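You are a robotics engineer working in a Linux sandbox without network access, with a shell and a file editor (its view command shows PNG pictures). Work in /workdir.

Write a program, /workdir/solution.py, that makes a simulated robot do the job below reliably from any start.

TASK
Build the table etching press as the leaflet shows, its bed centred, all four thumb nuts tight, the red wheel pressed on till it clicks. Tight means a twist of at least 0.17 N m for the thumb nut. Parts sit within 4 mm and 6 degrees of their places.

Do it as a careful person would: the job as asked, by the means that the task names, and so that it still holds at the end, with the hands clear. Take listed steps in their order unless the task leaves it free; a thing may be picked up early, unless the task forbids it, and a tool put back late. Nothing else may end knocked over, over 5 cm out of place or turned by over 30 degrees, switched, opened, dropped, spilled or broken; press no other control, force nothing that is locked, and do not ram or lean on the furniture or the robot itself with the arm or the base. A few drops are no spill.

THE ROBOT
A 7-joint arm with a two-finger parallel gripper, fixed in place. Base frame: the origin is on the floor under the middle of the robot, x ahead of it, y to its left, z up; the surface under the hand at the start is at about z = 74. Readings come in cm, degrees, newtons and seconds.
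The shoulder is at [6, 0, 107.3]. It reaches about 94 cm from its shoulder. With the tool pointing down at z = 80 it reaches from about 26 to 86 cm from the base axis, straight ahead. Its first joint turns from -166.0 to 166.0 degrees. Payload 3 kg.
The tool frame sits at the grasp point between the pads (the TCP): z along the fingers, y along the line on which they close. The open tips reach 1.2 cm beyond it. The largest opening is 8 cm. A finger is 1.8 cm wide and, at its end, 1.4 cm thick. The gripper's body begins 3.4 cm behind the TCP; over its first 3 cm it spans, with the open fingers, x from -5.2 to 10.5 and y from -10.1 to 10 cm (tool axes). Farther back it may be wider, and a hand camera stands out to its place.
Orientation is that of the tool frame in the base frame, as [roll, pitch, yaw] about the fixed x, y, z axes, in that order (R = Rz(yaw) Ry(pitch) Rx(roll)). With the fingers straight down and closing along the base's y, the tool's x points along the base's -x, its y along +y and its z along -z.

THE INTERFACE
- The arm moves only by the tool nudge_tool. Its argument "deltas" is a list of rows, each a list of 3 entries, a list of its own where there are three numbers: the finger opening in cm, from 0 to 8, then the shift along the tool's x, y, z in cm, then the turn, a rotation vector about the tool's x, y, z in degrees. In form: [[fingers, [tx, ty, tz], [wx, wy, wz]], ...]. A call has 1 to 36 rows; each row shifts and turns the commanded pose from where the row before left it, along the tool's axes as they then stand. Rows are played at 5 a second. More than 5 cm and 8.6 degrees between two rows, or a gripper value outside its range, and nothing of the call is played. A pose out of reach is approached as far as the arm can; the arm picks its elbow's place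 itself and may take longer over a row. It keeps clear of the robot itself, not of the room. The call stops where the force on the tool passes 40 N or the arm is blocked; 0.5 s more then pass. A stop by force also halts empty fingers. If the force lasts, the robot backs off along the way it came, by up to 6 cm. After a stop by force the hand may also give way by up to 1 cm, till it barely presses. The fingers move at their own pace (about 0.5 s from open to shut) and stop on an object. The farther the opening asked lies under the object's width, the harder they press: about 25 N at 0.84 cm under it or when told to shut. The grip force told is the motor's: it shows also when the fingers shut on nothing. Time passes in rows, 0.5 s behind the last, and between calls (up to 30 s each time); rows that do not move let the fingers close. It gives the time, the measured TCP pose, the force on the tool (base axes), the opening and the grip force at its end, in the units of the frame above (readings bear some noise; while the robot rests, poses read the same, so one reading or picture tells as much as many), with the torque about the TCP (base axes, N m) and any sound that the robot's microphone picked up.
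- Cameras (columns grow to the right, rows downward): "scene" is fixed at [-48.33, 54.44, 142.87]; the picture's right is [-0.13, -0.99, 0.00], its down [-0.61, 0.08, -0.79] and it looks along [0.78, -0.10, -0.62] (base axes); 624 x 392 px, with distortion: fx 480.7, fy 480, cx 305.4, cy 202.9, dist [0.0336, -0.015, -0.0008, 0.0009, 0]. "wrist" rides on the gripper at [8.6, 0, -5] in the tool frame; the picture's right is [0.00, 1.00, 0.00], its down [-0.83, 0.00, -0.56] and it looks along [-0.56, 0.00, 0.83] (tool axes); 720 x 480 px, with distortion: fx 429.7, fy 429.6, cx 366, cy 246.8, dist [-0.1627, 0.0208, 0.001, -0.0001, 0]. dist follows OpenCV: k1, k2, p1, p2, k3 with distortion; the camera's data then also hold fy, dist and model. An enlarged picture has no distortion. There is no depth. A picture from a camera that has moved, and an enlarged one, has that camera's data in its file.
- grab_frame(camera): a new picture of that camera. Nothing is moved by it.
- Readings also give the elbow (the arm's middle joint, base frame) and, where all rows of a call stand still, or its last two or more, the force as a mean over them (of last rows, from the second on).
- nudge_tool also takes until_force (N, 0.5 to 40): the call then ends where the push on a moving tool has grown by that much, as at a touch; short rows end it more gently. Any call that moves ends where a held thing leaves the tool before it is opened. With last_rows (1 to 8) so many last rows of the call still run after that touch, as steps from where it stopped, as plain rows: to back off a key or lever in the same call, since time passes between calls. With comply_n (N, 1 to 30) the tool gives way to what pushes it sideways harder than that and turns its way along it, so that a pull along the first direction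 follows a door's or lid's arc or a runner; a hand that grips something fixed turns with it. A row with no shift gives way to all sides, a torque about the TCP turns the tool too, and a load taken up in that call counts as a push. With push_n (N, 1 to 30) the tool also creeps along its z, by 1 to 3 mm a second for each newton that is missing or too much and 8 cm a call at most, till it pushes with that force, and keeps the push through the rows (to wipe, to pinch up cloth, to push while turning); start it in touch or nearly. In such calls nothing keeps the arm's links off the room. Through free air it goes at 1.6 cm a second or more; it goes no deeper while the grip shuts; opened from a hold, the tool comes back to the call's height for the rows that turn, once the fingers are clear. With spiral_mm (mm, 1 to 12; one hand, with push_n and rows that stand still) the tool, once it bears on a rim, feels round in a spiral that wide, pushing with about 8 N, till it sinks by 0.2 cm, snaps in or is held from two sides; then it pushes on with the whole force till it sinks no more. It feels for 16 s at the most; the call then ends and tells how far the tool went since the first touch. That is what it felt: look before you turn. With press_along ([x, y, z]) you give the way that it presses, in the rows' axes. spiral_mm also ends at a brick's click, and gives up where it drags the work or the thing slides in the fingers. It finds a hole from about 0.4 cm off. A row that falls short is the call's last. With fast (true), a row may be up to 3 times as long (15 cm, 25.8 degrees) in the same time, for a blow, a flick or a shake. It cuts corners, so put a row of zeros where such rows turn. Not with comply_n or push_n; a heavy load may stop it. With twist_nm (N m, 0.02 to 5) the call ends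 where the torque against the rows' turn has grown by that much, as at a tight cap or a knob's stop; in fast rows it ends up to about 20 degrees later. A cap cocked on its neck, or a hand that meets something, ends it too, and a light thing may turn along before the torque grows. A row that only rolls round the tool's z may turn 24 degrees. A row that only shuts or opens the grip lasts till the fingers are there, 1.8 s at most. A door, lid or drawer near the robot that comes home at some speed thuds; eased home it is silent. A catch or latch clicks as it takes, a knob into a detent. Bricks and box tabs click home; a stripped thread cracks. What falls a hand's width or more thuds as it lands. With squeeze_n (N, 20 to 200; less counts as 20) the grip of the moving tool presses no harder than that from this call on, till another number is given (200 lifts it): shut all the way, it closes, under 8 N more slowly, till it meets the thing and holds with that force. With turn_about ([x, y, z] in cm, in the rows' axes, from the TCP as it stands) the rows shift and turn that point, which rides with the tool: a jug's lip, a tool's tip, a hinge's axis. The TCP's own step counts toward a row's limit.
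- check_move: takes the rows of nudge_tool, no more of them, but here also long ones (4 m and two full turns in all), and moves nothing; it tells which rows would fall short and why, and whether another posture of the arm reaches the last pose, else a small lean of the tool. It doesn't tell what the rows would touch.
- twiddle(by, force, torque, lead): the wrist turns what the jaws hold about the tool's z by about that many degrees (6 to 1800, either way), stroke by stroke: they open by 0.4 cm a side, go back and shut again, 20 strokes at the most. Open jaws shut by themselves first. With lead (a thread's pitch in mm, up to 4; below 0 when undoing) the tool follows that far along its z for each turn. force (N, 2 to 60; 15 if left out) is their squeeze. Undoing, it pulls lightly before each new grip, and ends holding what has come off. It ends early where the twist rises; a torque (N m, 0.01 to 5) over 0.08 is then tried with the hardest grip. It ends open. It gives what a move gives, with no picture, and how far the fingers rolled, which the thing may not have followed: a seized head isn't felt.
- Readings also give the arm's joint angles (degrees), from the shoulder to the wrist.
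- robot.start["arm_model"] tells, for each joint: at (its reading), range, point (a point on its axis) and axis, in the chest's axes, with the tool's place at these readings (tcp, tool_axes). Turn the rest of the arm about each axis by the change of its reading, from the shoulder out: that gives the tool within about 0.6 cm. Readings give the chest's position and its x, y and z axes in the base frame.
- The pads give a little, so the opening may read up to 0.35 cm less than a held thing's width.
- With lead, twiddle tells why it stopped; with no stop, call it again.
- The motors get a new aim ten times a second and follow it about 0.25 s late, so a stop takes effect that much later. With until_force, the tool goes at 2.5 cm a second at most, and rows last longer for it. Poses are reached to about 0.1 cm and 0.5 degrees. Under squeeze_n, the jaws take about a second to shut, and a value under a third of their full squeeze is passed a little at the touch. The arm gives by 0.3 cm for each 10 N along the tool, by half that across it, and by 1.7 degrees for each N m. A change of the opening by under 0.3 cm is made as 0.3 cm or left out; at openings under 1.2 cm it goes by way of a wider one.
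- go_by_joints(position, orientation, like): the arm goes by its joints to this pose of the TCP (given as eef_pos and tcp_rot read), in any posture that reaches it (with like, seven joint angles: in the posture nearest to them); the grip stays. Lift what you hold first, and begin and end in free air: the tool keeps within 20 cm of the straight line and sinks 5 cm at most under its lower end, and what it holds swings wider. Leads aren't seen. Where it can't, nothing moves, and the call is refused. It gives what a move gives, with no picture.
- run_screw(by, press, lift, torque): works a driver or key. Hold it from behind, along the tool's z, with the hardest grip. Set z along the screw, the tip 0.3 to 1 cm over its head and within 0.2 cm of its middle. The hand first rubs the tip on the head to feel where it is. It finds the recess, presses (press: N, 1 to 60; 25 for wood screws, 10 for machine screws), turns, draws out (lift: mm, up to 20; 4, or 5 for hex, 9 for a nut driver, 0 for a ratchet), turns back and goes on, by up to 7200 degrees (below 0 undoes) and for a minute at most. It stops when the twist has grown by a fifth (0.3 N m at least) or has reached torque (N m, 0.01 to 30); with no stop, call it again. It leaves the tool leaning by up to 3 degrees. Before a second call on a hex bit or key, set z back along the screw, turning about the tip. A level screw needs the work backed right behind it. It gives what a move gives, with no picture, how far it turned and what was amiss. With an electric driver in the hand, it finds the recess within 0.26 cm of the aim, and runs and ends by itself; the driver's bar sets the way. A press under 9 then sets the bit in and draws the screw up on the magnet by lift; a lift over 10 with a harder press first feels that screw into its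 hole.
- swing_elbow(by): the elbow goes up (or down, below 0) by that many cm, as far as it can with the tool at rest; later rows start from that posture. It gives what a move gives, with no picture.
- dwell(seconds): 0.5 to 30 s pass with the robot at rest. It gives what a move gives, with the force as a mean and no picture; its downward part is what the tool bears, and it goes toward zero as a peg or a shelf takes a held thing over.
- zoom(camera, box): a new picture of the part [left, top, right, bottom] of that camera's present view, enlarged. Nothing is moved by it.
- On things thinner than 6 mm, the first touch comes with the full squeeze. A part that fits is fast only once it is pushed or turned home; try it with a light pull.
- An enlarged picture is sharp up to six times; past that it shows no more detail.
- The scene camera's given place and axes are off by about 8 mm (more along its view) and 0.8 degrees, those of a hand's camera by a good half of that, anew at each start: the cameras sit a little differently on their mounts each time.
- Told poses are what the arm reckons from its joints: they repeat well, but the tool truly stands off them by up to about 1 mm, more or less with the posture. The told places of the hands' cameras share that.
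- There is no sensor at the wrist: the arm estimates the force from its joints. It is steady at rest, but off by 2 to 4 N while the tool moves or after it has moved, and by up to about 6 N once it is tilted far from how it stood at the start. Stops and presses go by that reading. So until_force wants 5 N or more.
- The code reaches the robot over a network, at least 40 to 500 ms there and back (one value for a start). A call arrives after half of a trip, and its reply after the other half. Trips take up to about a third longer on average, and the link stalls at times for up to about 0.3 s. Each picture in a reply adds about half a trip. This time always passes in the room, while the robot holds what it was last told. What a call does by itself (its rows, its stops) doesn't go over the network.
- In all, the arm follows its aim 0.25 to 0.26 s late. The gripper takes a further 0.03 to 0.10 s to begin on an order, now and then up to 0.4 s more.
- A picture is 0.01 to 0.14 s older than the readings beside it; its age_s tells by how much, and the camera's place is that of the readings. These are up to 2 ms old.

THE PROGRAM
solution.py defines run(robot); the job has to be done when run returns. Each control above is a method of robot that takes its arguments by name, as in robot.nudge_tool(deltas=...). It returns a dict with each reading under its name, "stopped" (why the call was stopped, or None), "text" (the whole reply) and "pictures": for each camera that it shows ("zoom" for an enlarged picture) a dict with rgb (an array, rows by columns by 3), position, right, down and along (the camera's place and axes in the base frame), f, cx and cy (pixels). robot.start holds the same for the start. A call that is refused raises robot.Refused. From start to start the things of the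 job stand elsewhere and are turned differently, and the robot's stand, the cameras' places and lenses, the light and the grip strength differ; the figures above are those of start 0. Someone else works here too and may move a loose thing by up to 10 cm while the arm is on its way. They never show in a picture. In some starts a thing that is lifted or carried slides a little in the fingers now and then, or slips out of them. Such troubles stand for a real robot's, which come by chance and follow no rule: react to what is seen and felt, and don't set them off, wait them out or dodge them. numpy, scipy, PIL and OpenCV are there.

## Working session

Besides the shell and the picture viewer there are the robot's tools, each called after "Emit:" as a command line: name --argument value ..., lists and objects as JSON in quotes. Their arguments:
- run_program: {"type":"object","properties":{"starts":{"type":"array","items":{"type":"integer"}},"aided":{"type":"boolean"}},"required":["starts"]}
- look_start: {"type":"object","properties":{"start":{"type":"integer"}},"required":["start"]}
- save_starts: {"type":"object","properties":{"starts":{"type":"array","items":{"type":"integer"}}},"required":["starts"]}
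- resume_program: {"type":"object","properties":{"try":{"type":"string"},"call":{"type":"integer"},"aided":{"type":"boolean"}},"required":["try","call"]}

Start 0 reads:
time_s: 0.0
eef_pos: [35.01, 43.67, 104.19]
tcp_rot: [180.0, 0.0, 180.0]
ft_force: [0.0, 0.0, 0.0]
ft_torque: [0.0, 0.0, 0.0]
opening: 8.0
grip_force: 0.1
joint angles: [56.4, -2.2, 0.1, 125.6, 0.0, 56.5, 56.5]
elbow: [9.91, 5.91, 139.2]
chest position: [0.01, -0.0, 107.31]
chest axes: [[1.0, 0.0, 0.0], [0.0, 1.0, 0.0], [0.0, 0.0, 1.0]]
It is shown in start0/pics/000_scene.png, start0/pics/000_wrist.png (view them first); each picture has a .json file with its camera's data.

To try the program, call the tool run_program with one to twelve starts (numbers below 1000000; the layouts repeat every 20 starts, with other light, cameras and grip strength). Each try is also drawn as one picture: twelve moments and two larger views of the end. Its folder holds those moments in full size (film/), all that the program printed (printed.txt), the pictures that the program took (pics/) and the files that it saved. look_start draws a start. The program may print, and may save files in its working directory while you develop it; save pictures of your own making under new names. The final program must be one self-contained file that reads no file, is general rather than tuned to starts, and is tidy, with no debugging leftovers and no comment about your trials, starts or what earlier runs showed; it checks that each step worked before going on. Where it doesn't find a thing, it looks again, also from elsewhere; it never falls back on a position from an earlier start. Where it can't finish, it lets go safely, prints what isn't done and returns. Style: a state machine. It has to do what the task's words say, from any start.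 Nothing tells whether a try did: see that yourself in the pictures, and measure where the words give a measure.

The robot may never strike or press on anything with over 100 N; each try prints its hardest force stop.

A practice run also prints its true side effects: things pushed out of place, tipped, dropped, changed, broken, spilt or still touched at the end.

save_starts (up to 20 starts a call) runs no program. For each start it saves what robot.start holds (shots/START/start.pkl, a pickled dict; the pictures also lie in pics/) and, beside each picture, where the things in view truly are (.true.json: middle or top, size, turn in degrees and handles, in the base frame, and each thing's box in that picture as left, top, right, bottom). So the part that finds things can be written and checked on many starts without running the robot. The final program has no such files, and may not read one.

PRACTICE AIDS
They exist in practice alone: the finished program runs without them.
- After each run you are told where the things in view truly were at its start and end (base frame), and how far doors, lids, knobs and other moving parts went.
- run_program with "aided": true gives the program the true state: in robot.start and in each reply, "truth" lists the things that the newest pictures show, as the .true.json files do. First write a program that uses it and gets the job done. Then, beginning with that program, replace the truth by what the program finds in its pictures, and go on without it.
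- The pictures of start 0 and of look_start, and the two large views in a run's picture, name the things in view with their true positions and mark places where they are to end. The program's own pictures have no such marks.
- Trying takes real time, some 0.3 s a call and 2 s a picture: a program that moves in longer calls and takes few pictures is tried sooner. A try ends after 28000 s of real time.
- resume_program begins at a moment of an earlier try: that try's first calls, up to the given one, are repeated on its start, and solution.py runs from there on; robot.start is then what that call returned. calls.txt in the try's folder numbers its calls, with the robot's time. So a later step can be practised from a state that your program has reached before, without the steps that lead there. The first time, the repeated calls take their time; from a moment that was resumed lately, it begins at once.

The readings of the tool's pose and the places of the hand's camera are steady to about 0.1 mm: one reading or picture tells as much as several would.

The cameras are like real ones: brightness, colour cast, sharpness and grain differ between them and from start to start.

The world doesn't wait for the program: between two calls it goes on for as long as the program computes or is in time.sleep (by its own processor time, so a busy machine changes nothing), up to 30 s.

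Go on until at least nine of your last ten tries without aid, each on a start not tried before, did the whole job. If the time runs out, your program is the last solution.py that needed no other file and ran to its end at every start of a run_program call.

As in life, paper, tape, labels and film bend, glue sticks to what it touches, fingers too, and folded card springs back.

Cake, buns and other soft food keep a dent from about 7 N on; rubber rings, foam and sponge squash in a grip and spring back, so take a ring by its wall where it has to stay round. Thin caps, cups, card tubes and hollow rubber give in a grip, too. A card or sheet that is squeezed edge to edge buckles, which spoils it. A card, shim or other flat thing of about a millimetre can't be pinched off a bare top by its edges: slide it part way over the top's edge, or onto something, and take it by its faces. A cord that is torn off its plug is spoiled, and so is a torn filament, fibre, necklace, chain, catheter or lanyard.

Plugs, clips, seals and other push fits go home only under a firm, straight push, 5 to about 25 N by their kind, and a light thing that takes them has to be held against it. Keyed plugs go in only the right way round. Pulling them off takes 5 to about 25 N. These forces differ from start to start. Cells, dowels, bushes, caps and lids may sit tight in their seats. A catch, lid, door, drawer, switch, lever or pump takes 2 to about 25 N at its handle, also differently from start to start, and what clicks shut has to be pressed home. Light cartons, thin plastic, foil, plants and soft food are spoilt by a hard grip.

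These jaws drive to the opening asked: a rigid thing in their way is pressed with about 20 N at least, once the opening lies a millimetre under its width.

```bash
cd /workdir && ls -laR . | head -50 && cat start0/pics/*.json; nproc; free -g; python3 -V
```

```text
.:
total 16
drwxr-xr-x  4 agent agent 4096 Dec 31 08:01 .
drwxr-xr-x 22 root  root  4096 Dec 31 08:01 ..
drwxr-xr-x  2 agent agent 4096 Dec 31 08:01 pics
drwxr-xr-x  3 agent agent 4096 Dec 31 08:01 start0

./pics:
total 8
drwxr-xr-x 2 agent agent 4096 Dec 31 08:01 .
drwxr-xr-x 4 agent agent 4096 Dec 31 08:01 ..

./start0:
total 12
drwxr-xr-x 3 agent agent 4096 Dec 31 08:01 .
drwxr-xr-x 4 agent agent 4096 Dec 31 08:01 ..
drwxr-xr-x 2 agent agent 4096 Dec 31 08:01 pics

./start0/pics:
total 896
drwxr-xr-x 2 agent agent   4096 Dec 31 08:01 .
drwxr-xr-x 3 agent agent   4096 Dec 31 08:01 ..
-rw-r--r-- 1 agent agent    275 Jan  1  1970 000_scene.json
-rw-r--r-- 1 agent agent 417445 Jan  1  1970 000_scene.png
-rw-r--r-- 1 agent agent    268 Jan  1  1970 000_wrist.json
-rw-r--r-- 1 agent agent 483011 Jan  1  1970 000_wrist.png
{"position": [-48.33, 54.44, 142.87], "right": [-0.1299, -0.9915, 0.0], "down": [-0.6118, 0.0801, -0.7869], "along": [0.7803, -0.1022, -0.617], "f": 480.7, "cx": 305.4, "cy": 202.9, "fy": 480.0, "dist": [0.0336, -0.015, -0.0008, 0.0009, 0], "model": "radial", "age_s": 0.087}{"position": [26.27, 43.71, 109.14], "right": [-0.0003, 1.0, -0.0003], "down": [0.8272, 0.0004, 0.562], "along": [0.562, -0.0, -0.8272], "f": 429.7, "cx": 366.0, "cy": 246.8, "fy": 429.6, "dist": [-0.1627, 0.0208, 0.001, -0.0001, 0], "model": "radial", "age_s": 0.024}2
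               total        used        free      shared  buff/cache   available
Mem:               3           0           3           0           0           3
Swap:              0           0           0
Python 3.13.15
```

View /workdir/start0/pics/000_scene.png

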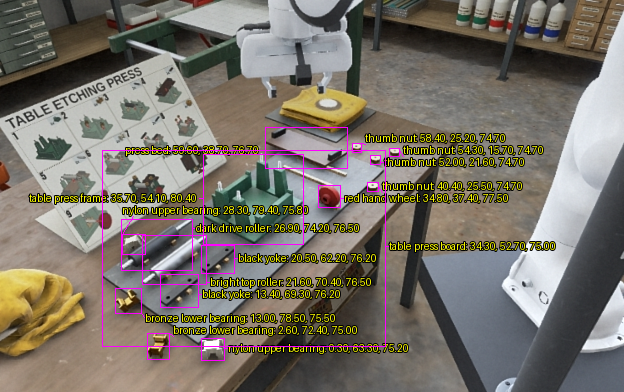

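View /workdir/start0/pics/000_wrist.png

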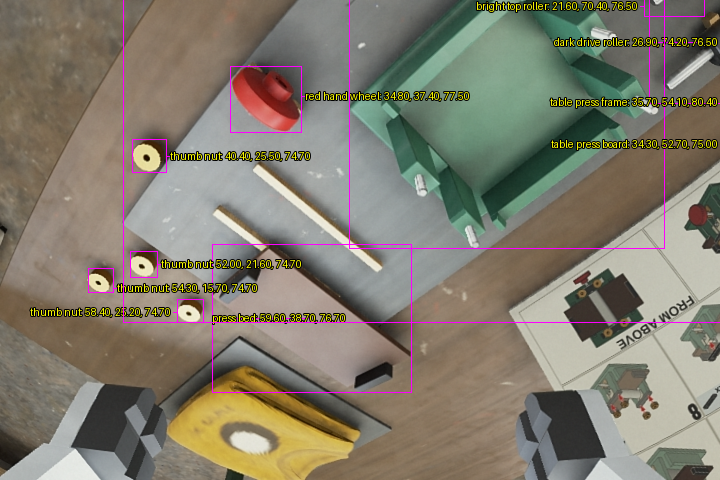

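Emit:
save_starts --starts '[0,1,2,3,4,5,6,7,8,9,10,11,12,13,14,15,16,17,18,19]'

```text
shots/0: start.pkl, pics/000_scene.true.json, pics/000_wrist.true.json
shots/1: start.pkl, pics/000_scene.true.json, pics/000_wrist.true.json
shots/2: start.pkl, pics/000_scene.true.json, pics/000_wrist.true.json
shots/3: start.pkl, pics/000_scene.true.json, pics/000_wrist.true.json
shots/4: start.pkl, pics/000_scene.true.json, pics/000_wrist.true.json
shots/5: start.pkl, pics/000_scene.true.json, pics/000_wrist.true.json
shots/6: start.pkl, pics/000_scene.true.json, pics/000_wrist.true.json
shots/7: start.pkl, pics/000_scene.true.json, pics/000_wrist.true.json
shots/8: start.pkl, pics/000_scene.true.json, pics/000_wrist.true.json
shots/9: start.pkl, pics/000_scene.true.json, pics/000_wrist.true.json
shots/10: start.pkl, pics/000_scene.true.json, pics/000_wrist.true.json
shots/11: start.pkl, pics/000_scene.true.json, pics/000_wrist.true.json
shots/12: start.pkl, pics/000_scene.true.json, pics/000_wrist.true.json
shots/13: start.pkl, pics/000_scene.true.json, pics/000_wrist.true.json
shots/14: start.pkl, pics/000_scene.true.json, pics/000_wrist.true.json
shots/15: start.pkl, pics/000_scene.true.json, pics/000_wrist.true.json
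shots/16: start.pkl, pics/000_scene.true.json, pics/000_wrist.true.json
shots/17: start.pkl, pics/000_scene.true.json, pics/000_wrist.true.json
shots/18: start.pkl, pics/000_scene.true.json, pics/000_wrist.true.json
shots/19: start.pkl, pics/000_scene.true.json, pics/000_wrist.true.json
```

```bash
cd /workdir && ls -R shots/0; cat shots/0/pics/000_scene.true.json; echo; cat shots/0/pics/000_wrist.true.json; python3 -c "
import pickle
d=pickle.load(open('shots/0/start.pkl','rb'))
for k,v in d.items():
    if k=='pictures':
        for c,p in v.items():
            print(c,{a:(b if a!='rgb' else b.shape) for a,b in p.items()})
    else: print(k,v)
"; pip list 2>/dev/null; which gcc g++ cc
```

```text
shots/0:
pics
start.pkl

shots/0/pics:
000_scene.json
000_scene.png
000_scene.true.json
000_wrist.json
000_wrist.png
000_wrist.true.json
{"time_s": 0.0, "things": [{"name": "bronze lower bearing", "centre": [2.6, 72.4, 75.0], "size": [2.1, 3.4, 2.0], "yaw": 75.0, "tilt": 0, "foot_top_z": [74.0, 76.0], "box": [147, 333, 169, 359]}, {"name": "nylon upper bearing", "centre": [0.3, 63.3, 75.2], "size": [2.1, 3.4, 2.5], "yaw": 177.0, "tilt": 0, "foot_top_z": [74.0, 76.5], "box": [201, 338, 224, 360]}, {"name": "black yoke", "centre": [13.4, 69.3, 76.2], "size": [1.8, 7.6, 0.8], "yaw": 45.0, "tilt": 0, "foot_top_z": [75.8, 76.6], "box": [160, 274, 198, 307]}, {"name": "bronze lower bearing", "centre": [13.0, 78.5, 75.5], "size": [2.1, 3.4, 2.0], "yaw": 26.0, "tilt": 20, "foot_top_z": [74.0, 77.1], "box": [115, 288, 141, 313]}, {"name": "nylon upper bearing", "centre": [28.3, 79.4, 75.8], "size": [2.1, 3.4, 2.5], "yaw": 178.0, "tilt": 20, "foot_top_z": [74.0, 77.5], "box": [122, 234, 145, 254]}, {"name": "black yoke", "centre": [20.5, 62.2, 76.2], "size": [1.8, 7.6, 0.8], "yaw": 45.0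, "tilt": 0, "foot_top_z": [75.8, 76.6], "box": [201, 245, 234, 273]}, {"name": "dark drive roller", "centre": [26.9, 74.2, 76.5], "size": [3.0, 3.0, 17.8], "yaw": -135.0, "tilt": 90, "foot_top_z": [75.0, 78.0], "box": [121, 219, 192, 270]}, {"name": "bright top roller", "centre": [21.6, 70.4, 76.5], "size": [3.0, 3.0, 15.6], "yaw": -134.0, "tilt": 90, "foot_top_z": [75.0, 78.0], "box": [142, 235, 206, 284]}, {"name": "press bed", "centre": [59.6, 38.7, 76.7], "size": [10.0, 20.0, 2.6], "yaw": 134.0, "tilt": 6, "foot_top_z": [74.8, 78.6], "box": [265, 127, 347, 168]}, {"name": "thumb nut", "centre": [54.3, 15.7, 74.7], "size": [2.5, 2.5, 1.5], "yaw": -43.0, "tilt": 0, "foot_top_z": [74.0, 75.5], "box": [389, 148, 399, 156]}, {"name": "thumb nut", "centre": [58.4, 25.2, 74.7], "size": [2.5, 2.5, 1.5], "yaw": 150.0, "tilt": 0, "foot_top_z": [74.0, 75.5], "box": [352, 143, 361, 152]}, {"name": "thumb nut", "centre": [52.0, 21.6, 74.7], "size": [2.5, 2.5, 1.5], "yaw": -8.0, "tilt": 0, "foot_top_z": [74.0, 75.5], "box": [370, 155, 380, 164]}, {"name": "thumb nut", "centre": [40.4, 25.5, 74.7], "size": [2.5, 2.5, 1.5], "yaw": -16.0, "tilt": 0, "foot_top_z": [74.0, 75.5], "box": [367, 182, 378, 191]}, {"name": "red hand wheel", "centre": [34.8, 37.4, 77.5], "size": [5.4, 5.4, 2.4], "yaw": 45.0, "tilt": 90, "foot_top_z": [74.4, 80.7], "box": [318, 185, 340, 207]}, {"name": "table press frame", "centre": [35.7, 54.1, 80.4], "size": [17.0, 15.0, 11.0], "yaw": -45.0, "tilt": 0, "foot_top_z": [74.9, 85.9], "box": [203, 154, 303, 244]}, {"name": "table press board", "centre": [34.3, 52.7, 75.0], "size": [64.0, 27.0, 2.0], "yaw": -45.0, "tilt": 0, "foot_top_z": [74.0, 76.0], "box": [102, 150, 385, 346]}]}
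{"time_s": 0.0, "things": [{"name": "bronze lower bearing", "centre": [2.6, 72.4, 75.0], "size": [2.1, 3.4, 2.0], "yaw": 75.0, "tilt": 0, "foot_top_z": [74.0, 76.0]}, {"name": "nylon upper bearing", "centre": [0.3, 63.3, 75.2], "size": [2.1, 3.4, 2.5], "yaw": 177.0, "tilt": 0, "foot_top_z": [74.0, 76.5]}, {"name": "black yoke", "centre": [13.4, 69.3, 76.2], "size": [1.8, 7.6, 0.8], "yaw": 45.0, "tilt": 0, "foot_top_z": [75.8, 76.6]}, {"name": "bronze lower bearing", "centre": [13.0, 78.5, 75.5], "size": [2.1, 3.4, 2.0], "yaw": 26.0, "tilt": 20, "foot_top_z": [74.0, 77.1]}, {"name": "nylon upper bearing", "centre": [28.3, 79.4, 75.8], "size": [2.1, 3.4, 2.5], "yaw": 178.0, "tilt": 20, "foot_top_z": [74.0, 77.5]}, {"name": "black yoke", "centre": [20.5, 62.2, 76.2], "size": [1.8, 7.6, 0.8], "yaw": 45.0, "tilt": 0, "foot_top_z": [75.8, 76.6]}, {"name": "dark drive roller", "centre": [26.9, 74.2, 76.5], "size": [3.0, 3.0, 17.8], "yaw": -135.0, "tilt": 90, "foot_top_z": [75.0, 78.0], "box": [649, -17, 755, 103]}, {"name": "bright top roller", "centre": [21.6, 70.4, 76.5], "size": [3.0, 3.0, 15.6], "yaw": -134.0, "tilt": 90, "foot_top_z": [75.0, 78.0], "box": [644, -23, 704, 16]}, {"name": "press bed", "centre": [59.6, 38.7, 76.7], "size": [10.0, 20.0, 2.6], "yaw": 134.0, "tilt": 6, "foot_top_z": [74.8, 78.6], "box": [212, 244, 411, 392]}, {"name": "thumb nut", "centre": [54.3, 15.7, 74.7], "size": [2.5, 2.5, 1.5], "yaw": -43.0, "tilt": 0, "foot_top_z": [74.0, 75.5], "box": [88, 268, 113, 292]}, {"name": "thumb nut", "centre": [58.4, 25.2, 74.7], "size": [2.5, 2.5, 1.5], "yaw": 150.0, "tilt": 0, "foot_top_z": [74.0, 75.5], "box": [177, 299, 203, 322]}, {"name": "thumb nut", "centre": [52.0, 21.6, 74.7], "size": [2.5, 2.5, 1.5], "yaw": -8.0, "tilt": 0, "foot_top_z": [74.0, 75.5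], "box": [130, 251, 157, 277]}, {"name": "thumb nut", "centre": [40.4, 25.5, 74.7], "size": [2.5, 2.5, 1.5], "yaw": -16.0, "tilt": 0, "foot_top_z": [74.0, 75.5], "box": [132, 139, 166, 172]}, {"name": "red hand wheel", "centre": [34.8, 37.4, 77.5], "size": [5.4, 5.4, 2.4], "yaw": 45.0, "tilt": 90, "foot_top_z": [74.4, 80.7], "box": [230, 66, 301, 132]}, {"name": "table press frame", "centre": [35.7, 54.1, 80.4], "size": [17.0, 15.0, 11.0], "yaw": -45.0, "tilt": 0, "foot_top_z": [74.9, 85.9], "box": [349, -47, 664, 248]}, {"name": "table press board", "centre": [34.3, 52.7, 75.0], "size": [64.0, 27.0, 2.0], "yaw": -45.0, "tilt": 0, "foot_top_z": [74.0, 76.0], "box": [123, -32, 763, 322]}]}stopped None
text time_s: 0.0
eef_pos: [35.01, 43.67, 104.19]
tcp_rot: [180.0, 0.0, 180.0]
ft_force: [0.0, 0.0, 0.0]
ft_torque: [0.0, 0.0, 0.0]
opening: 8.0
grip_force: 0.1
joint angles: [56.4, -2.2, 0.1, 125.6, 0.0, 56.5, 56.5]
elbow: [9.91, 5.91, 139.2]
chest position: [0.01, -0.0, 107.31]
chest axes: [[1.0, 0.0, 0.0], [0.0, 1.0, 0.0], [0.0, 0.0, 1.0]]
time_s 0.0
eef_pos [35.01, 43.67, 104.19]
tcp_rot [180.0, 0.0, 180.0]
ft_force [0.0, 0.0, 0.0]
ft_torque [0.0, 0.0, 0.0]
opening 8.0
grip_force 0.1
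joint angles [56.4, -2.2, 0.1, 125.6, 0.0, 56.5, 56.5]
elbow [9.91, 5.91, 139.2]
chest position [0.01, -0.0, 107.31]
chest axes [[1.0, 0.0, 0.0], [0.0, 1.0, 0.0], [0.0, 0.0, 1.0]]
scene {'position': array([-48.33,  54.44, 142.87]), 'right': array([-0.1299, -0.9915,  0.    ]), 'down': array([-0.6118,  0.0801, -0.7869]), 'along': array([ 0.7803, -0.1022, -0.617 ]), 'f': 480.7, 'cx': 305.4, 'cy': 202.9, 'fy': 480.0, 'dist': array([ 0.0336, -0.015 , -0.0008,  0.0009,  0.    ]), 'model': 'radial', 'age_s': 0.087, 'rgb': (392, 624, 3)}
wrist {'position': array([ 26.27,  43.71, 109.14]), 'right': array([-3.e-04,  1.e+00, -3.e-04]), 'down': array([8.272e-01, 4.000e-04, 5.620e-01]), 'along': array([ 0.562 , -0.    , -0.8272]), 'f': 429.7, 'cx': 366.0, 'cy': 246.8, 'fy': 429.6, 'dist': array([-1.627e-01,  2.080e-02,  1.000e-03, -1.000e-04,  0.000e+00]), 'model': 'radial', 'age_s': 0.024, 'rgb': (480, 720, 3)}
arm_model {'at': [56.37, -2.16, 0.05, 125.64, 0.01, 56.55, 56.46], 'range': [[-164.0, 164.0], [-99.0, 99.0], [-164.0, 164.0], [6.0, 174.0], [-164.0, 164.0], [-33.0, 179.0], [-209.0, 119.0]], 'point': [[6.0, 0.0, 0.0], [6.0, 0.0, 0.0], [5.34, -0.99, 31.58], [9.9, 5.88, 31.89], [30.13, 36.35, 17.59], [30.13, 36.35, 17.59], [35.0, 43.68, 6.89]], 'axis': [[0.0, 0.0, 1.0], [-0.8326, 0.5538, 0.0], [-0.0209, -0.0314, 0.9993], [-0.8331, 0.5531, 0.0], [0.4613, 0.6949, -0.5516], [-0.8331, 0.5531, 0.0001], [-0.0003, -0.0003, -1.0]], 'slides': [False, False, False, False, False, False, False], 'tcp': [34.99, 43.68, -3.11], 'tool_axes': [[-1.0, 0.0008, 0.0003], [0.0008, 1.0, -0.0003], [-0.0003, -0.0003, -1.0]]}which: no gcc in (/usr/local/sbin:/usr/local/bin:/usr/sbin:/usr/bin:/sbin:/bin)
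which: no g++ in (/usr/local/sbin:/usr/local/bin:/usr/sbin:/usr/bin:/sbin:/bin)
which: no cc in (/usr/local/sbin:/usr/local/bin:/usr/sbin:/usr/bin:/sbin:/bin)
```

```bash
cd /workdir && python3 -c "
import numpy,scipy,cv2,PIL
print(numpy.__version__,scipy.__version__,cv2.__version__,PIL.__version__)
import json,pickle
for s in range(20):
    t=json.load(open(f'shots/{s}/pics/000_scene.true.json'))['things']
    d=pickle.load(open(f'shots/{s}/start.pkl','rb'))
    print('---',s,d['eef_pos'],d['tcp_rot'],d['chest position'],d['pictures']['scene']['position'],len(t))
    for x in sorted(t,key=lambda x:x['name']): print('   ',x['name'],x['centre'],x['size'],x['yaw'],x['tilt'],x['foot_top_z'])
" | head -200
```

```text
2.3.5 1.16.1 4.12.0 12.3.0
--- 0 [35.01, 43.67, 104.19] [180.0, 0.0, 180.0] [0.01, -0.0, 107.31] [-48.33  54.44 142.87] 16
    black yoke [13.4, 69.3, 76.2] [1.8, 7.6, 0.8] 45.0 0 [75.8, 76.6]
    black yoke [20.5, 62.2, 76.2] [1.8, 7.6, 0.8] 45.0 0 [75.8, 76.6]
    bright top roller [21.6, 70.4, 76.5] [3.0, 3.0, 15.6] -134.0 90 [75.0, 78.0]
    bronze lower bearing [2.6, 72.4, 75.0] [2.1, 3.4, 2.0] 75.0 0 [74.0, 76.0]
    bronze lower bearing [13.0, 78.5, 75.5] [2.1, 3.4, 2.0] 26.0 20 [74.0, 77.1]
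    dark drive roller [26.9, 74.2, 76.5] [3.0, 3.0, 17.8] -135.0 90 [75.0, 78.0]
    nylon upper bearing [0.3, 63.3, 75.2] [2.1, 3.4, 2.5] 177.0 0 [74.0, 76.5]
    nylon upper bearing [28.3, 79.4, 75.8] [2.1, 3.4, 2.5] 178.0 20 [74.0, 77.5]
    press bed [59.6, 38.7, 76.7] [10.0, 20.0, 2.6] 134.0 6 [74.8, 78.6]
    red hand wheel [34.8, 37.4, 77.5] [5.4, 5.4, 2.4] 45.0 90 [74.4, 80.7]
    table press board [34.3, 52.7, 75.0] [64.0, 27.0, 2.0] -45.0 0 [74.0, 76.0]
    table press frame [35.7, 54.1, 80.4] [17.0, 15.0, 11.0] -45.0 0 [74.9, 85.9]
    thumb nut [54.3, 15.7, 74.7] [2.5, 2.5, 1.5] -43.0 0 [74.0, 75.5]
    thumb nut [58.4, 25.2, 74.7] [2.5, 2.5, 1.5] 150.0 0 [74.0, 75.5]
    thumb nut [52.0, 21.6, 74.7] [2.5, 2.5, 1.5] -8.0 0 [74.0, 75.5]
    thumb nut [40.4, 25.5, 74.7] [2.5, 2.5, 1.5] -16.0 0 [74.0, 75.5]
--- 1 [32.93, 45.32, 106.54] [-180.0, 0.0, -180.0] [0.01, -0.0, 107.32] [ 65.49 -31.06 153.32] 16
    black yoke [20.5, 55.2, 76.2] [1.8, 7.6, 0.8] 45.0 0 [75.8, 76.6]
    black yoke [27.6, 48.1, 76.2] [1.8, 7.6, 0.8] 45.0 0 [75.8, 76.6]
    bright top roller [28.6, 56.2, 76.5] [3.0, 3.0, 15.6] -134.0 90 [75.0, 78.0]
    bronze lower bearing [14.5, 52.0, 75.9] [2.1, 3.4, 2.0] -45.0 0 [74.9, 76.9]
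    bronze lower bearing [18.4, 48.1, 75.9] [2.1, 3.4, 2.0] -45.0 0 [74.9, 76.9]
    dark drive roller [34.0, 60.0, 76.5] [3.0, 3.0, 17.8] -135.0 90 [75.0, 78.0]
    nylon upper bearing [18.9, 40.9, 75.8] [2.1, 3.4, 2.5] -78.0 20 [74.0, 77.5]
    nylon upper bearing [26.3, 32.3, 75.8] [2.1, 3.4, 2.5] -19.0 20 [74.0, 77.5]
    press bed [60.2, 31.1, 77.0] [10.0, 20.0, 2.6] -32.0 9 [74.1, 79.9]
    red hand wheel [41.9, 23.3, 77.5] [5.4, 5.4, 2.4] 45.0 90 [74.4, 80.7]
    table press board [41.4, 38.5, 75.0] [64.0, 27.0, 2.0] -45.0 0 [74.0, 76.0]
    table press frame [42.8, 40.0, 80.4] [17.0, 15.0, 11.0] -45.0 0 [74.9, 85.9]
    thumb nut [59.6, 1.9, 74.7] [2.5, 2.5, 1.5] 24.0 0 [74.0, 75.5]
    thumb nut [62.2, 8.9, 74.7] [2.5, 2.5, 1.5] -32.0 0 [74.0, 75.5]
    thumb nut [60.1, 16.4, 75.6] [2.5, 2.5, 1.5] 108.0 0 [74.9, 76.4]
    thumb nut [68.1, 24.0, 75.6] [2.5, 2.5, 1.5] -45.0 0 [74.9, 76.4]
--- 2 [42.96, 22.55, 101.84] [180.0, 0.0, 180.0] [-0.0, 0.0, 107.3] [-66.21  52.68 164.99] 16
    black yoke [24.0, 58.7, 76.2] [1.8, 7.6, 0.8] 45.0 0 [75.8, 76.6]
    black yoke [31.1, 51.6, 76.2] [1.8, 7.6, 0.8] 45.0 0 [75.8, 76.6]
    bright top roller [32.2, 59.8, 76.5] [3.0, 3.0, 15.6] -134.0 90 [75.0, 78.0]
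    bronze lower bearing [14.6, 61.1, 75.0] [2.1, 3.4, 2.0] -127.0 0 [74.0, 76.0]
    bronze lower bearing [17.1, 65.7, 75.0] [2.1, 3.4, 2.0] -54.0 0 [74.0, 76.0]
    dark drive roller [37.5, 63.6, 76.5] [3.0, 3.0, 17.8] -135.0 90 [75.0, 78.0]
    nylon upper bearing [16.8, 47.5, 75.2] [2.1, 3.4, 2.5] 65.0 0 [74.0, 76.5]
    nylon upper bearing [48.5, 58.4, 75.8] [2.1, 3.4, 2.5] 134.0 20 [74.0, 77.5]
    press bed [59.4, 27.6, 77.1] [10.0, 20.0, 2.6] -45.0 0 [75.8, 78.4]
    red hand wheel [45.5, 26.8, 77.5] [5.4, 5.4, 2.4] 45.0 90 [74.4, 80.7]
    table press board [44.9, 42.1, 75.0] [64.0, 27.0, 2.0] -45.0 0 [74.0, 76.0]
    table press frame [46.3, 43.5, 80.4] [17.0, 15.0, 11.0] -45.0 0 [74.9, 85.9]
    thumb nut [57.1, 7.7, 74.7] [2.5, 2.5, 1.5] -100.0 0 [74.0, 75.5]
    thumb nut [68.1, 22.4, 75.6] [2.5, 2.5, 1.5] 101.0 0 [74.9, 76.4]
    thumb nut [63.5, 13.2, 74.7] [2.5, 2.5, 1.5] -90.0 0 [74.0, 75.5]
    thumb nut [75.8, 26.1, 74.9] [2.5, 2.5, 1.5] -129.0 14 [73.8, 76.0]
--- 3 [39.95, 9.45, 106.32] [-180.0, 0.0, -180.0] [0.0, -0.01, 107.3] [ 30.25  79.07 146.48] 16
    black yoke [68.5, 39.5, 76.2] [1.8, 7.6, 0.8] 0.0 0 [75.8, 76.6]
    black yoke [68.5, 29.5, 76.2] [1.8, 7.6, 0.8] 0.0 0 [75.8, 76.6]
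    bright top roller [75.0, 34.5, 76.5] [3.0, 3.0, 15.6] -179.0 90 [75.0, 78.0]
    bronze lower bearing [65.0, 49.2, 75.0] [2.1, 3.4, 2.0] 44.0 0 [74.0, 76.0]
    bronze lower bearing [73.6, 46.7, 75.4] [2.1, 3.4, 2.0] -116.0 28 [74.0, 76.7]
    dark drive roller [81.5, 33.4, 76.5] [3.0, 3.0, 17.8] 180.0 90 [75.0, 78.0]
    nylon upper bearing [59.8, 29.9, 76.1] [2.1, 3.4, 2.5] -34.0 0 [74.9, 77.4]
    nylon upper bearing [56.5, 11.9, 75.8] [2.1, 3.4, 2.5] -66.0 16 [74.0, 77.5]
    press bed [71.5, -7.5, 77.1] [10.0, 20.0, 2.6] -90.0 0 [75.8, 78.4]
    red hand wheel [61.1, 1.8, 77.5] [5.4, 5.4, 2.4] 0.0 90 [74.4, 80.7]
    table press board [71.5, 13.0, 75.0] [64.0, 27.0, 2.0] -90.0 0 [74.0, 76.0]
    table press frame [73.5, 13.0, 80.4] [17.0, 15.0, 11.0] -90.0 0 [74.9, 85.9]
    thumb nut [58.2, -7.7, 75.6] [2.5, 2.5, 1.5] -30.0 0 [74.9, 76.4]
    thumb nut [62.1, -16.5, 75.6] [2.5, 2.5, 1.5] -132.0 0 [74.9, 76.4]
    thumb nut [73.0, -17.7, 75.6] [2.5, 2.5, 1.5] -164.0 0 [74.9, 76.4]
    thumb nut [80.1, -16.2, 75.6] [2.5, 2.5, 1.5] -90.0 0 [74.9, 76.4]
--- 4 [44.51, 16.69, 107.16] [180.0, 0.0, 180.0] [-0.0, -0.01, 107.3] [-21.78  76.59 149.61] 14
    black yoke [24.0, 65.8, 76.2] [1.8, 7.6, 0.8] 45.0 0 [75.8, 76.6]
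    black yoke [31.1, 58.7, 76.2] [1.8, 7.6, 0.8] 45.0 0 [75.8, 76.6]
    bright top roller [32.2, 66.8, 76.5] [3.0, 3.0, 15.6] -134.0 90 [75.0, 78.0]
    bronze lower bearing [18.0, 62.6, 75.9] [2.1, 3.4, 2.0] -45.0 0 [74.9, 76.9]
    bronze lower bearing [15.2, 70.7, 75.0] [2.1, 3.4, 2.0] -73.0 0 [74.0, 76.0]
    dark drive roller [37.5, 70.6, 76.5] [3.0, 3.0, 17.8] -135.0 90 [75.0, 78.0]
    nylon upper bearing [12.8, 60.6, 75.8] [2.1, 3.4, 2.5] -180.0 20 [74.0, 77.5]
    nylon upper bearing [23.2, 45.0, 75.2] [2.1, 3.4, 2.5] -151.0 180 [74.0, 76.5]
    press bed [59.4, 34.6, 77.1] [10.0, 20.0, 2.6] -45.0 0 [75.8, 78.4]
    red hand wheel [45.5, 33.9, 77.5] [5.4, 5.4, 2.4] 45.0 90 [74.4, 80.7]
    thumb nut [46.9, 24.3, 74.7] [2.5, 2.5, 1.5] 40.0 0 [74.0, 75.5]
    thumb nut [63.5, 23.1, 75.6] [2.5, 2.5, 1.5] 51.0 0 [74.9, 76.4]
    thumb nut [65.6, 27.4, 75.6] [2.5, 2.5, 1.5] -125.0 0 [74.9, 76.4]
    thumb nut [51.3, 19.6, 74.7] [2.5, 2.5, 1.5] 40.0 0 [74.0, 75.5]
--- 5 [41.92, 33.57, 100.91] [179.9, 0.1, 180.0] [-0.02, 0.01, 107.32] [-29.42  75.49 139.09] 16
    black yoke [24.0, 65.8, 76.2] [1.8, 7.6, 0.8] 45.0 0 [75.8, 76.6]
    black yoke [31.1, 58.7, 76.2] [1.8, 7.6, 0.8] 45.0 0 [75.8, 76.6]
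    bright top roller [32.2, 66.8, 76.5] [3.0, 3.0, 15.6] -134.0 90 [75.0, 78.0]
    bronze lower bearing [19.0, 74.5, 75.0] [2.1, 3.4, 2.0] -42.0 0 [74.0, 76.0]
    bronze lower bearing [19.8, 64.2, 75.9] [2.1, 3.4, 2.0] -62.0 0 [74.9, 76.9]
    dark drive roller [37.5, 70.6, 76.5] [3.0, 3.0, 17.8] -135.0 90 [75.0, 78.0]
    nylon upper bearing [19.8, 50.7, 75.2] [2.1, 3.4, 2.5] -100.0 0 [74.0, 76.5]
    nylon upper bearing [50.4, 62.0, 76.1] [2.1, 3.4, 2.5] -12.0 0 [74.9, 77.4]
    press bed [59.4, 34.6, 77.1] [10.0, 20.0, 2.6] -45.0 0 [75.8, 78.4]
    red hand wheel [45.5, 33.9, 77.5] [5.4, 5.4, 2.4] 45.0 90 [74.4, 80.7]
    table press board [44.9, 49.1, 75.0] [64.0, 27.0, 2.0] -45.0 0 [74.0, 76.0]
    table press frame [46.3, 50.6, 80.4] [17.0, 15.0, 11.0] -45.0 0 [74.9, 85.9]
    thumb nut [46.8, 25.2, 74.7] [2.5, 2.5, 1.5] -109.0 0 [74.0, 75.5]
    thumb nut [70.8, 23.8, 74.7] [2.5, 2.5, 1.5] 45.0 0 [74.0, 75.5]
    thumb nut [61.9, 25.0, 75.6] [2.5, 2.5, 1.5] 161.0 0 [74.9, 76.4]
    thumb nut [59.5, 11.9, 74.7] [2.5, 2.5, 1.5] -145.0 0 [74.0, 75.5]
--- 6 [17.4, 41.37, 101.95] [-180.0, 0.0, 180.0] [0.01, 0.01, 107.3] [ 47.63 -24.34 150.66] 16
    black yoke [9.9, 58.7, 76.2] [1.8, 7.6, 0.8] 45.0 0 [75.8, 76.6]
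    black yoke [17.0, 51.6, 76.2] [1.8, 7.6, 0.8] 45.0 0 [75.8, 76.6]
    bright top roller [18.0, 59.8, 76.5] [3.0, 3.0, 15.6] -134.0 90 [75.0, 78.0]
    bronze lower bearing [0.4, 62.6, 75.0] [2.1, 3.4, 2.0] -10.0 0 [74.0, 76.0]
    bronze lower bearing [7.8, 51.6, 75.9] [2.1, 3.4, 2.0] -45.0 0 [74.9, 76.9]
    dark drive roller [23.4, 63.6, 76.5] [3.0, 3.0, 17.8] -135.0 90 [75.0, 78.0]
    nylon upper bearing [-0.5, 50.4, 75.0] [2.1, 3.4, 2.5] 157.0 90 [74.0, 76.1]
    nylon upper bearing [39.8, 56.7, 75.2] [2.1, 3.4, 2.5] -77.0 0 [74.0, 76.5]
    press bed [45.3, 27.6, 77.1] [10.0, 20.0, 2.6] -45.0 0 [75.8, 78.4]
    red hand wheel [31.3, 26.8, 77.5] [5.4, 5.4, 2.4] 45.0 90 [74.4, 80.7]
    table press board [30.8, 42.1, 75.0] [64.0, 27.0, 2.0] -45.0 0 [74.0, 76.0]
    table press frame [32.2, 43.5, 80.4] [17.0, 15.0, 11.0] -45.0 0 [74.9, 85.9]
    thumb nut [33.5, 16.5, 74.7] [2.5, 2.5, 1.5] 73.0 0 [74.0, 75.5]
    thumb nut [50.7, 12.5, 74.7] [2.5, 2.5, 1.5] -51.0 0 [74.0, 75.5]
    thumb nut [53.9, 20.4, 75.6] [2.5, 2.5, 1.5] -131.0 0 [74.9, 76.4]
    thumb nut [40.3, 12.2, 74.9] [2.5, 2.5, 1.5] -154.0 17 [73.7, 76.1]
--- 7 [25.63, 45.01, 109.04] [-180.0, 0.1, -179.9] [-0.01, 0.0, 107.29] [-37.48  42.46 148.2 ] 16
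    black yoke [20.5, 48.1, 76.2] [1.8, 7.6, 0.8] 45.0 0 [75.8, 76.6]
    black yoke [27.6, 41.0, 76.2] [1.8, 7.6, 0.8] 45.0 0 [75.8, 76.6]
    bright top roller [28.6, 49.1, 76.5] [3.0, 3.0, 15.6] -134.0 90 [75.0, 78.0]
    bronze lower bearing [18.1, 59.6, 75.0] [2.1, 3.4, 2.0] -127.0 0 [74.0, 76.0]
    bronze lower bearing [12.5, 53.1, 75.0] [2.1, 3.4, 2.0] 66.0 0 [74.0, 76.0]
    dark drive roller [34.0, 53.0, 76.5] [3.0, 3.0, 17.8] -135.0 90 [75.0, 78.0]
    nylon upper bearing [7.8, 49.1, 75.2] [2.1, 3.4, 2.5] -30.0 0 [74.0, 76.5]
    nylon upper bearing [33.8, 18.2, 75.8] [2.1, 3.4, 2.5] 126.0 20 [74.0, 77.5]
    press bed [55.9, 17.0, 77.1] [10.0, 20.0, 2.6] -45.0 0 [75.8, 78.4]
    red hand wheel [41.9, 16.2, 77.5] [5.4, 5.4, 2.4] 45.0 90 [74.4, 80.7]
    table etching press leaflet [54.0, 54.3, 87.3] [42.0, 19.3, 26.5] -45.0 0 [74.0, 100.5]
    table press frame [42.8, 32.9, 80.4] [17.0, 15.0, 11.0] -45.0 0 [74.9, 85.9]
    thumb nut [41.8, 8.7, 74.7] [2.5, 2.5, 1.5] -45.0 0 [74.0, 75.5]
    thumb nut [62.8, 6.4, 74.9] [2.5, 2.5, 1.5] 134.0 16 [73.8, 76.0]
    thumb nut [59.2, 2.2, 75.2] [2.5, 2.5, 1.5] -136.0 90 [73.5, 76.8]
    thumb nut [70.0, 13.4, 75.0] [2.5, 2.5, 1.5] -73.0 44 [73.3, 76.7]
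--- 8 [43.1, -8.51, 101.59] [-180.0, 0.0, -179.9] [-0.0, 0.01, 107.31] [  5.5   88.12 165.89] 16
    black yoke [58.5, 29.5, 76.2] [1.8, 7.6, 0.8] 0.0 0 [75.8, 76.6]
    black yoke [58.5, 19.5, 76.2] [1.8, 7.6, 0.8] 0.0 0 [75.8, 76.6]
    bright top roller [65.0, 24.5, 76.5] [3.0, 3.0, 15.6] -179.0 90 [75.0, 78.0]
    bronze lower bearing [62.3, 38.6, 75.0] [2.1, 3.4, 2.0] 122.0 0 [74.0, 76.0]
    bronze lower bearing [52.1, 37.0, 75.0] [2.1, 3.4, 2.0] -119.0 0 [74.0, 76.0]
    dark drive roller [71.5, 23.4, 76.5] [3.0, 3.0, 17.8] 180.0 90 [75.0, 78.0]
    nylon upper bearing [50.1, 23.2, 76.1] [2.1, 3.4, 2.5] 31.0 0 [74.9, 77.4]
    nylon upper bearing [63.5, -9.1, 76.1] [2.1, 3.4, 2.5] -139.0 0 [74.9, 77.4]
    press bed [61.5, -17.5, 77.1] [10.0, 20.0, 2.6] -90.0 0 [75.8, 78.4]
    red hand wheel [51.1, -8.2, 77.5] [5.4, 5.4, 2.4] 0.0 90 [74.4, 80.7]
    table press board [61.5, 3.0, 75.0] [64.0, 27.0, 2.0] -90.0 0 [74.0, 76.0]
    table press frame [63.5, 3.0, 80.4] [17.0, 15.0, 11.0] -90.0 0 [74.9, 85.9]
    thumb nut [48.6, -18.6, 75.6] [2.5, 2.5, 1.5] 75.0 0 [74.9, 76.4]
    thumb nut [54.7, -30.1, 74.9] [2.5, 2.5, 1.5] 139.0 13 [73.8, 76.0]
    thumb nut [59.9, -33.3, 74.7] [2.5, 2.5, 1.5] -83.0 0 [74.0, 75.5]
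    thumb nut [71.1, -30.6, 74.7] [2.5, 2.5, 1.5] 176.0 0 [74.0, 75.5]
--- 9 [40.33, 17.29, 107.67] [180.0, 0.0, 180.0] [0.01, 0.0, 107.32] [-17.11  82.03 147.47] 16
    black yoke [24.0, 58.7, 76.2] [1.8, 7.6, 0.8] 45.0 0 [75.8, 76.6]
    black yoke [31.1, 51.6, 76.2] [1.8, 7.6, 0.8] 45.0 0 [75.8, 76.6]
    bright top roller [32.2, 59.8, 76.5] [3.0, 3.0, 15.6] -134.0 90 [75.0, 78.0]
    bronze lower bearing [18.0, 55.5, 75.9] [2.1, 3.4, 2.0] -45.0 0 [74.9, 76.9]
    bronze lower bearing [23.5, 53.9, 75.9] [2.1, 3.4, 2.0] 27.0 0 [74.9, 76.9]
    dark drive roller [37.5, 63.6, 76.5] [3.0, 3.0, 17.8] -135.0 90 [75.0, 78.0]
    nylon upper bearing [13.5, 67.5, 75.2] [2.1, 3.4, 2.5] -172.0 0 [74.0, 76.5]
    nylon upper bearing [26.6, 40.3, 75.8] [2.1, 3.4, 2.5] -105.0 20 [74.0, 77.5]
    press bed [59.4, 27.6, 77.1] [10.0, 20.0, 2.6] -45.0 0 [75.8, 78.4]
    red hand wheel [45.5, 26.8, 77.5] [5.4, 5.4, 2.4] 45.0 90 [74.4, 80.7]
    table press board [44.9, 42.1, 75.0] [64.0, 27.0, 2.0] -45.0 0 [74.0, 76.0]
    table press frame [46.3, 43.5, 80.4] [17.0, 15.0, 11.0] -45.0 0 [74.9, 85.9]
    thumb nut [46.7, 19.2, 75.2] [2.5, 2.5, 1.5] 127.0 90 [73.5, 76.8]
    thumb nut [62.7, 12.0, 74.7] [2.5, 2.5, 1.5] 20.0 0 [74.0, 75.5]
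    thumb nut [69.2, 15.8, 74.7] [2.5, 2.5, 1.5] 175.0 0 [74.0, 75.5]
    thumb nut [55.9, 12.2, 75.6] [2.5, 2.5, 1.5] 73.0 0 [74.9, 76.4]
--- 10 [14.83, 34.84, 109.12] [-180.0, 0.0, -180.0] [-0.01, 0.01, 107.32] [ 70.89 -49.53 166.35] 16
    black yoke [17.0, 65.8, 76.2] [1.8, 7.6, 0.8] 45.0 0 [75.8, 76.6]
    black yoke [24.0, 58.7, 76.2] [1.8, 7.6, 0.8] 45.0 0 [75.8, 76.6]
    bright top roller [25.1, 66.8, 76.5] [3.0, 3.0, 15.6] -134.0 90 [75.0, 78.0]
    bronze lower bearing [11.0, 62.6, 75.9] [2.1, 3.4, 2.0] -45.0 0 [74.9, 76.9]
    bronze lower bearing [8.7, 67.9, 75.4] [2.1, 3.4, 2.0] 105.0 28 [74.0, 76.7]
    dark drive roller [30.5, 70.6, 76.5] [3.0, 3.0, 17.8] -135.0 90 [75.0, 78.0]
    nylon upper bearing [7.9, 55.0, 75.2] [2.1, 3.4, 2.5] -85.0 0 [74.0, 76.5]
    nylon upper bearing [21.0, 44.0, 75.0] [2.1, 3.4, 2.5] 85.0 90 [74.0, 76.1]
    press bed [54.9, 36.6, 77.1] [10.0, 20.0, 2.6] -45.0 0 [75.8, 78.4]
    red hand wheel [38.4, 33.9, 77.5] [5.4, 5.4, 2.4] 45.0 90 [74.4, 80.7]
    table press board [37.8, 49.1, 75.0] [64.0, 27.0, 2.0] -45.0 0 [74.0, 76.0]
    table press frame [39.2, 50.6, 80.4] [17.0, 15.0, 11.0] -45.0 0 [74.9, 85.9]
    thumb nut [46.1, 17.5, 74.7] [2.5, 2.5, 1.5] 20.0 0 [74.0, 75.5]
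    thumb nut [54.4, 24.8, 75.6] [2.5, 2.5, 1.5] -166.0 0 [74.9, 76.4]
    thumb nut [60.2, 30.2, 75.6] [2.5, 2.5, 1.5] -45.0 0 [74.9, 76.4]
    thumb nut [59.6, 16.0, 74.7] [2.5, 2.5, 1.5] 141.0 0 [74.0, 75.5]
--- 11 [46.37, 9.7, 105.01] [179.9, 0.0, 180.0] [-0.01, -0.01, 107.3] [-28.27  30.27 154.05] 16
    black yoke [20.5, 55.2, 76.2] [1.8, 7.6, 0.8] 45.0 0 [75.8, 76.6]
    black yoke [27.6, 48.1, 76.2] [1.8, 7.6, 0.8] 45.0 0 [75.8, 76.6]
    bright top roller [28.6, 56.2, 76.5] [3.0, 3.0, 15.6] -134.0 90 [75.0, 78.0]
    bronze lower bearing [18.0, 65.6, 75.0] [2.1, 3.4, 2.0] -11.0 0 [74.0, 76.0]
    bronze lower bearing [13.0, 57.6, 75.0] [2.1, 3.4, 2.0] -55.0 0 [74.0, 76.0]
    dark drive roller [34.0, 60.0, 76.5] [3.0, 3.0, 17.8] -135.0 90 [75.0, 78.0]
    nylon upper bearing [18.9, 40.2, 75.8] [2.1, 3.4, 2.5] 150.0 20 [74.0, 77.5]
    nylon upper bearing [24.4, 34.4, 75.7] [2.1, 3.4, 2.5] -44.0 19 [74.0, 77.5]
    press bed [60.7, 26.5, 77.1] [10.0, 20.0, 2.6] -55.0 0 [75.8, 78.4]
    red hand wheel [41.9, 23.3, 77.5] [5.4, 5.4, 2.4] 45.0 90 [74.4, 80.7]
    table press board [41.4, 38.5, 75.0] [64.0, 27.0, 2.0] -45.0 0 [74.0, 76.0]
    table press frame [42.8, 40.0, 80.4] [17.0, 15.0, 11.0] -45.0 0 [74.9, 85.9]
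    thumb nut [51.9, 7.6, 74.9] [2.5, 2.5, 1.5] 46.0 15 [73.9, 76.0]Traceback (most recent call last):
  File "<string>", line 9, in <module>
    for x in sorted(t,key=lambda x:x['name']): print('   ',x['name'],x['centre'],x['size'],x['yaw'],x['tilt'],x['foot_top_z'])
                                               ~~~~~^^^^^^^^^^^^^^^^^^^^^^^^^^^^^^^^^^^^^^^^^^^^^^^^^^^^^^^^^^^^^^^^^^^^^^^^^^
BrokenPipeError: [Errno 32] Broken pipe
```

```bash
cd /workdir && mkdir -p my && python3 -c "
import pickle,numpy as np,cv2
for cam in ['scene','wrist']:
  for k in range(0,20,10):
    ims=[cv2.resize(pickle.load(open(f'shots/{s}/start.pkl','rb'))['pictures'][cam]['rgb'],(624,400)) for s in range(k,k+10)]
    ims+= [ims[0]*0]*2
    im=np.vstack([np.hstack(ims[i:i+3]) for i in range(0,12,3)])
    cv2.imwrite(f'my/{cam}{k}.jpg',im[...,::-1])
"
```

```text
(no output)
```

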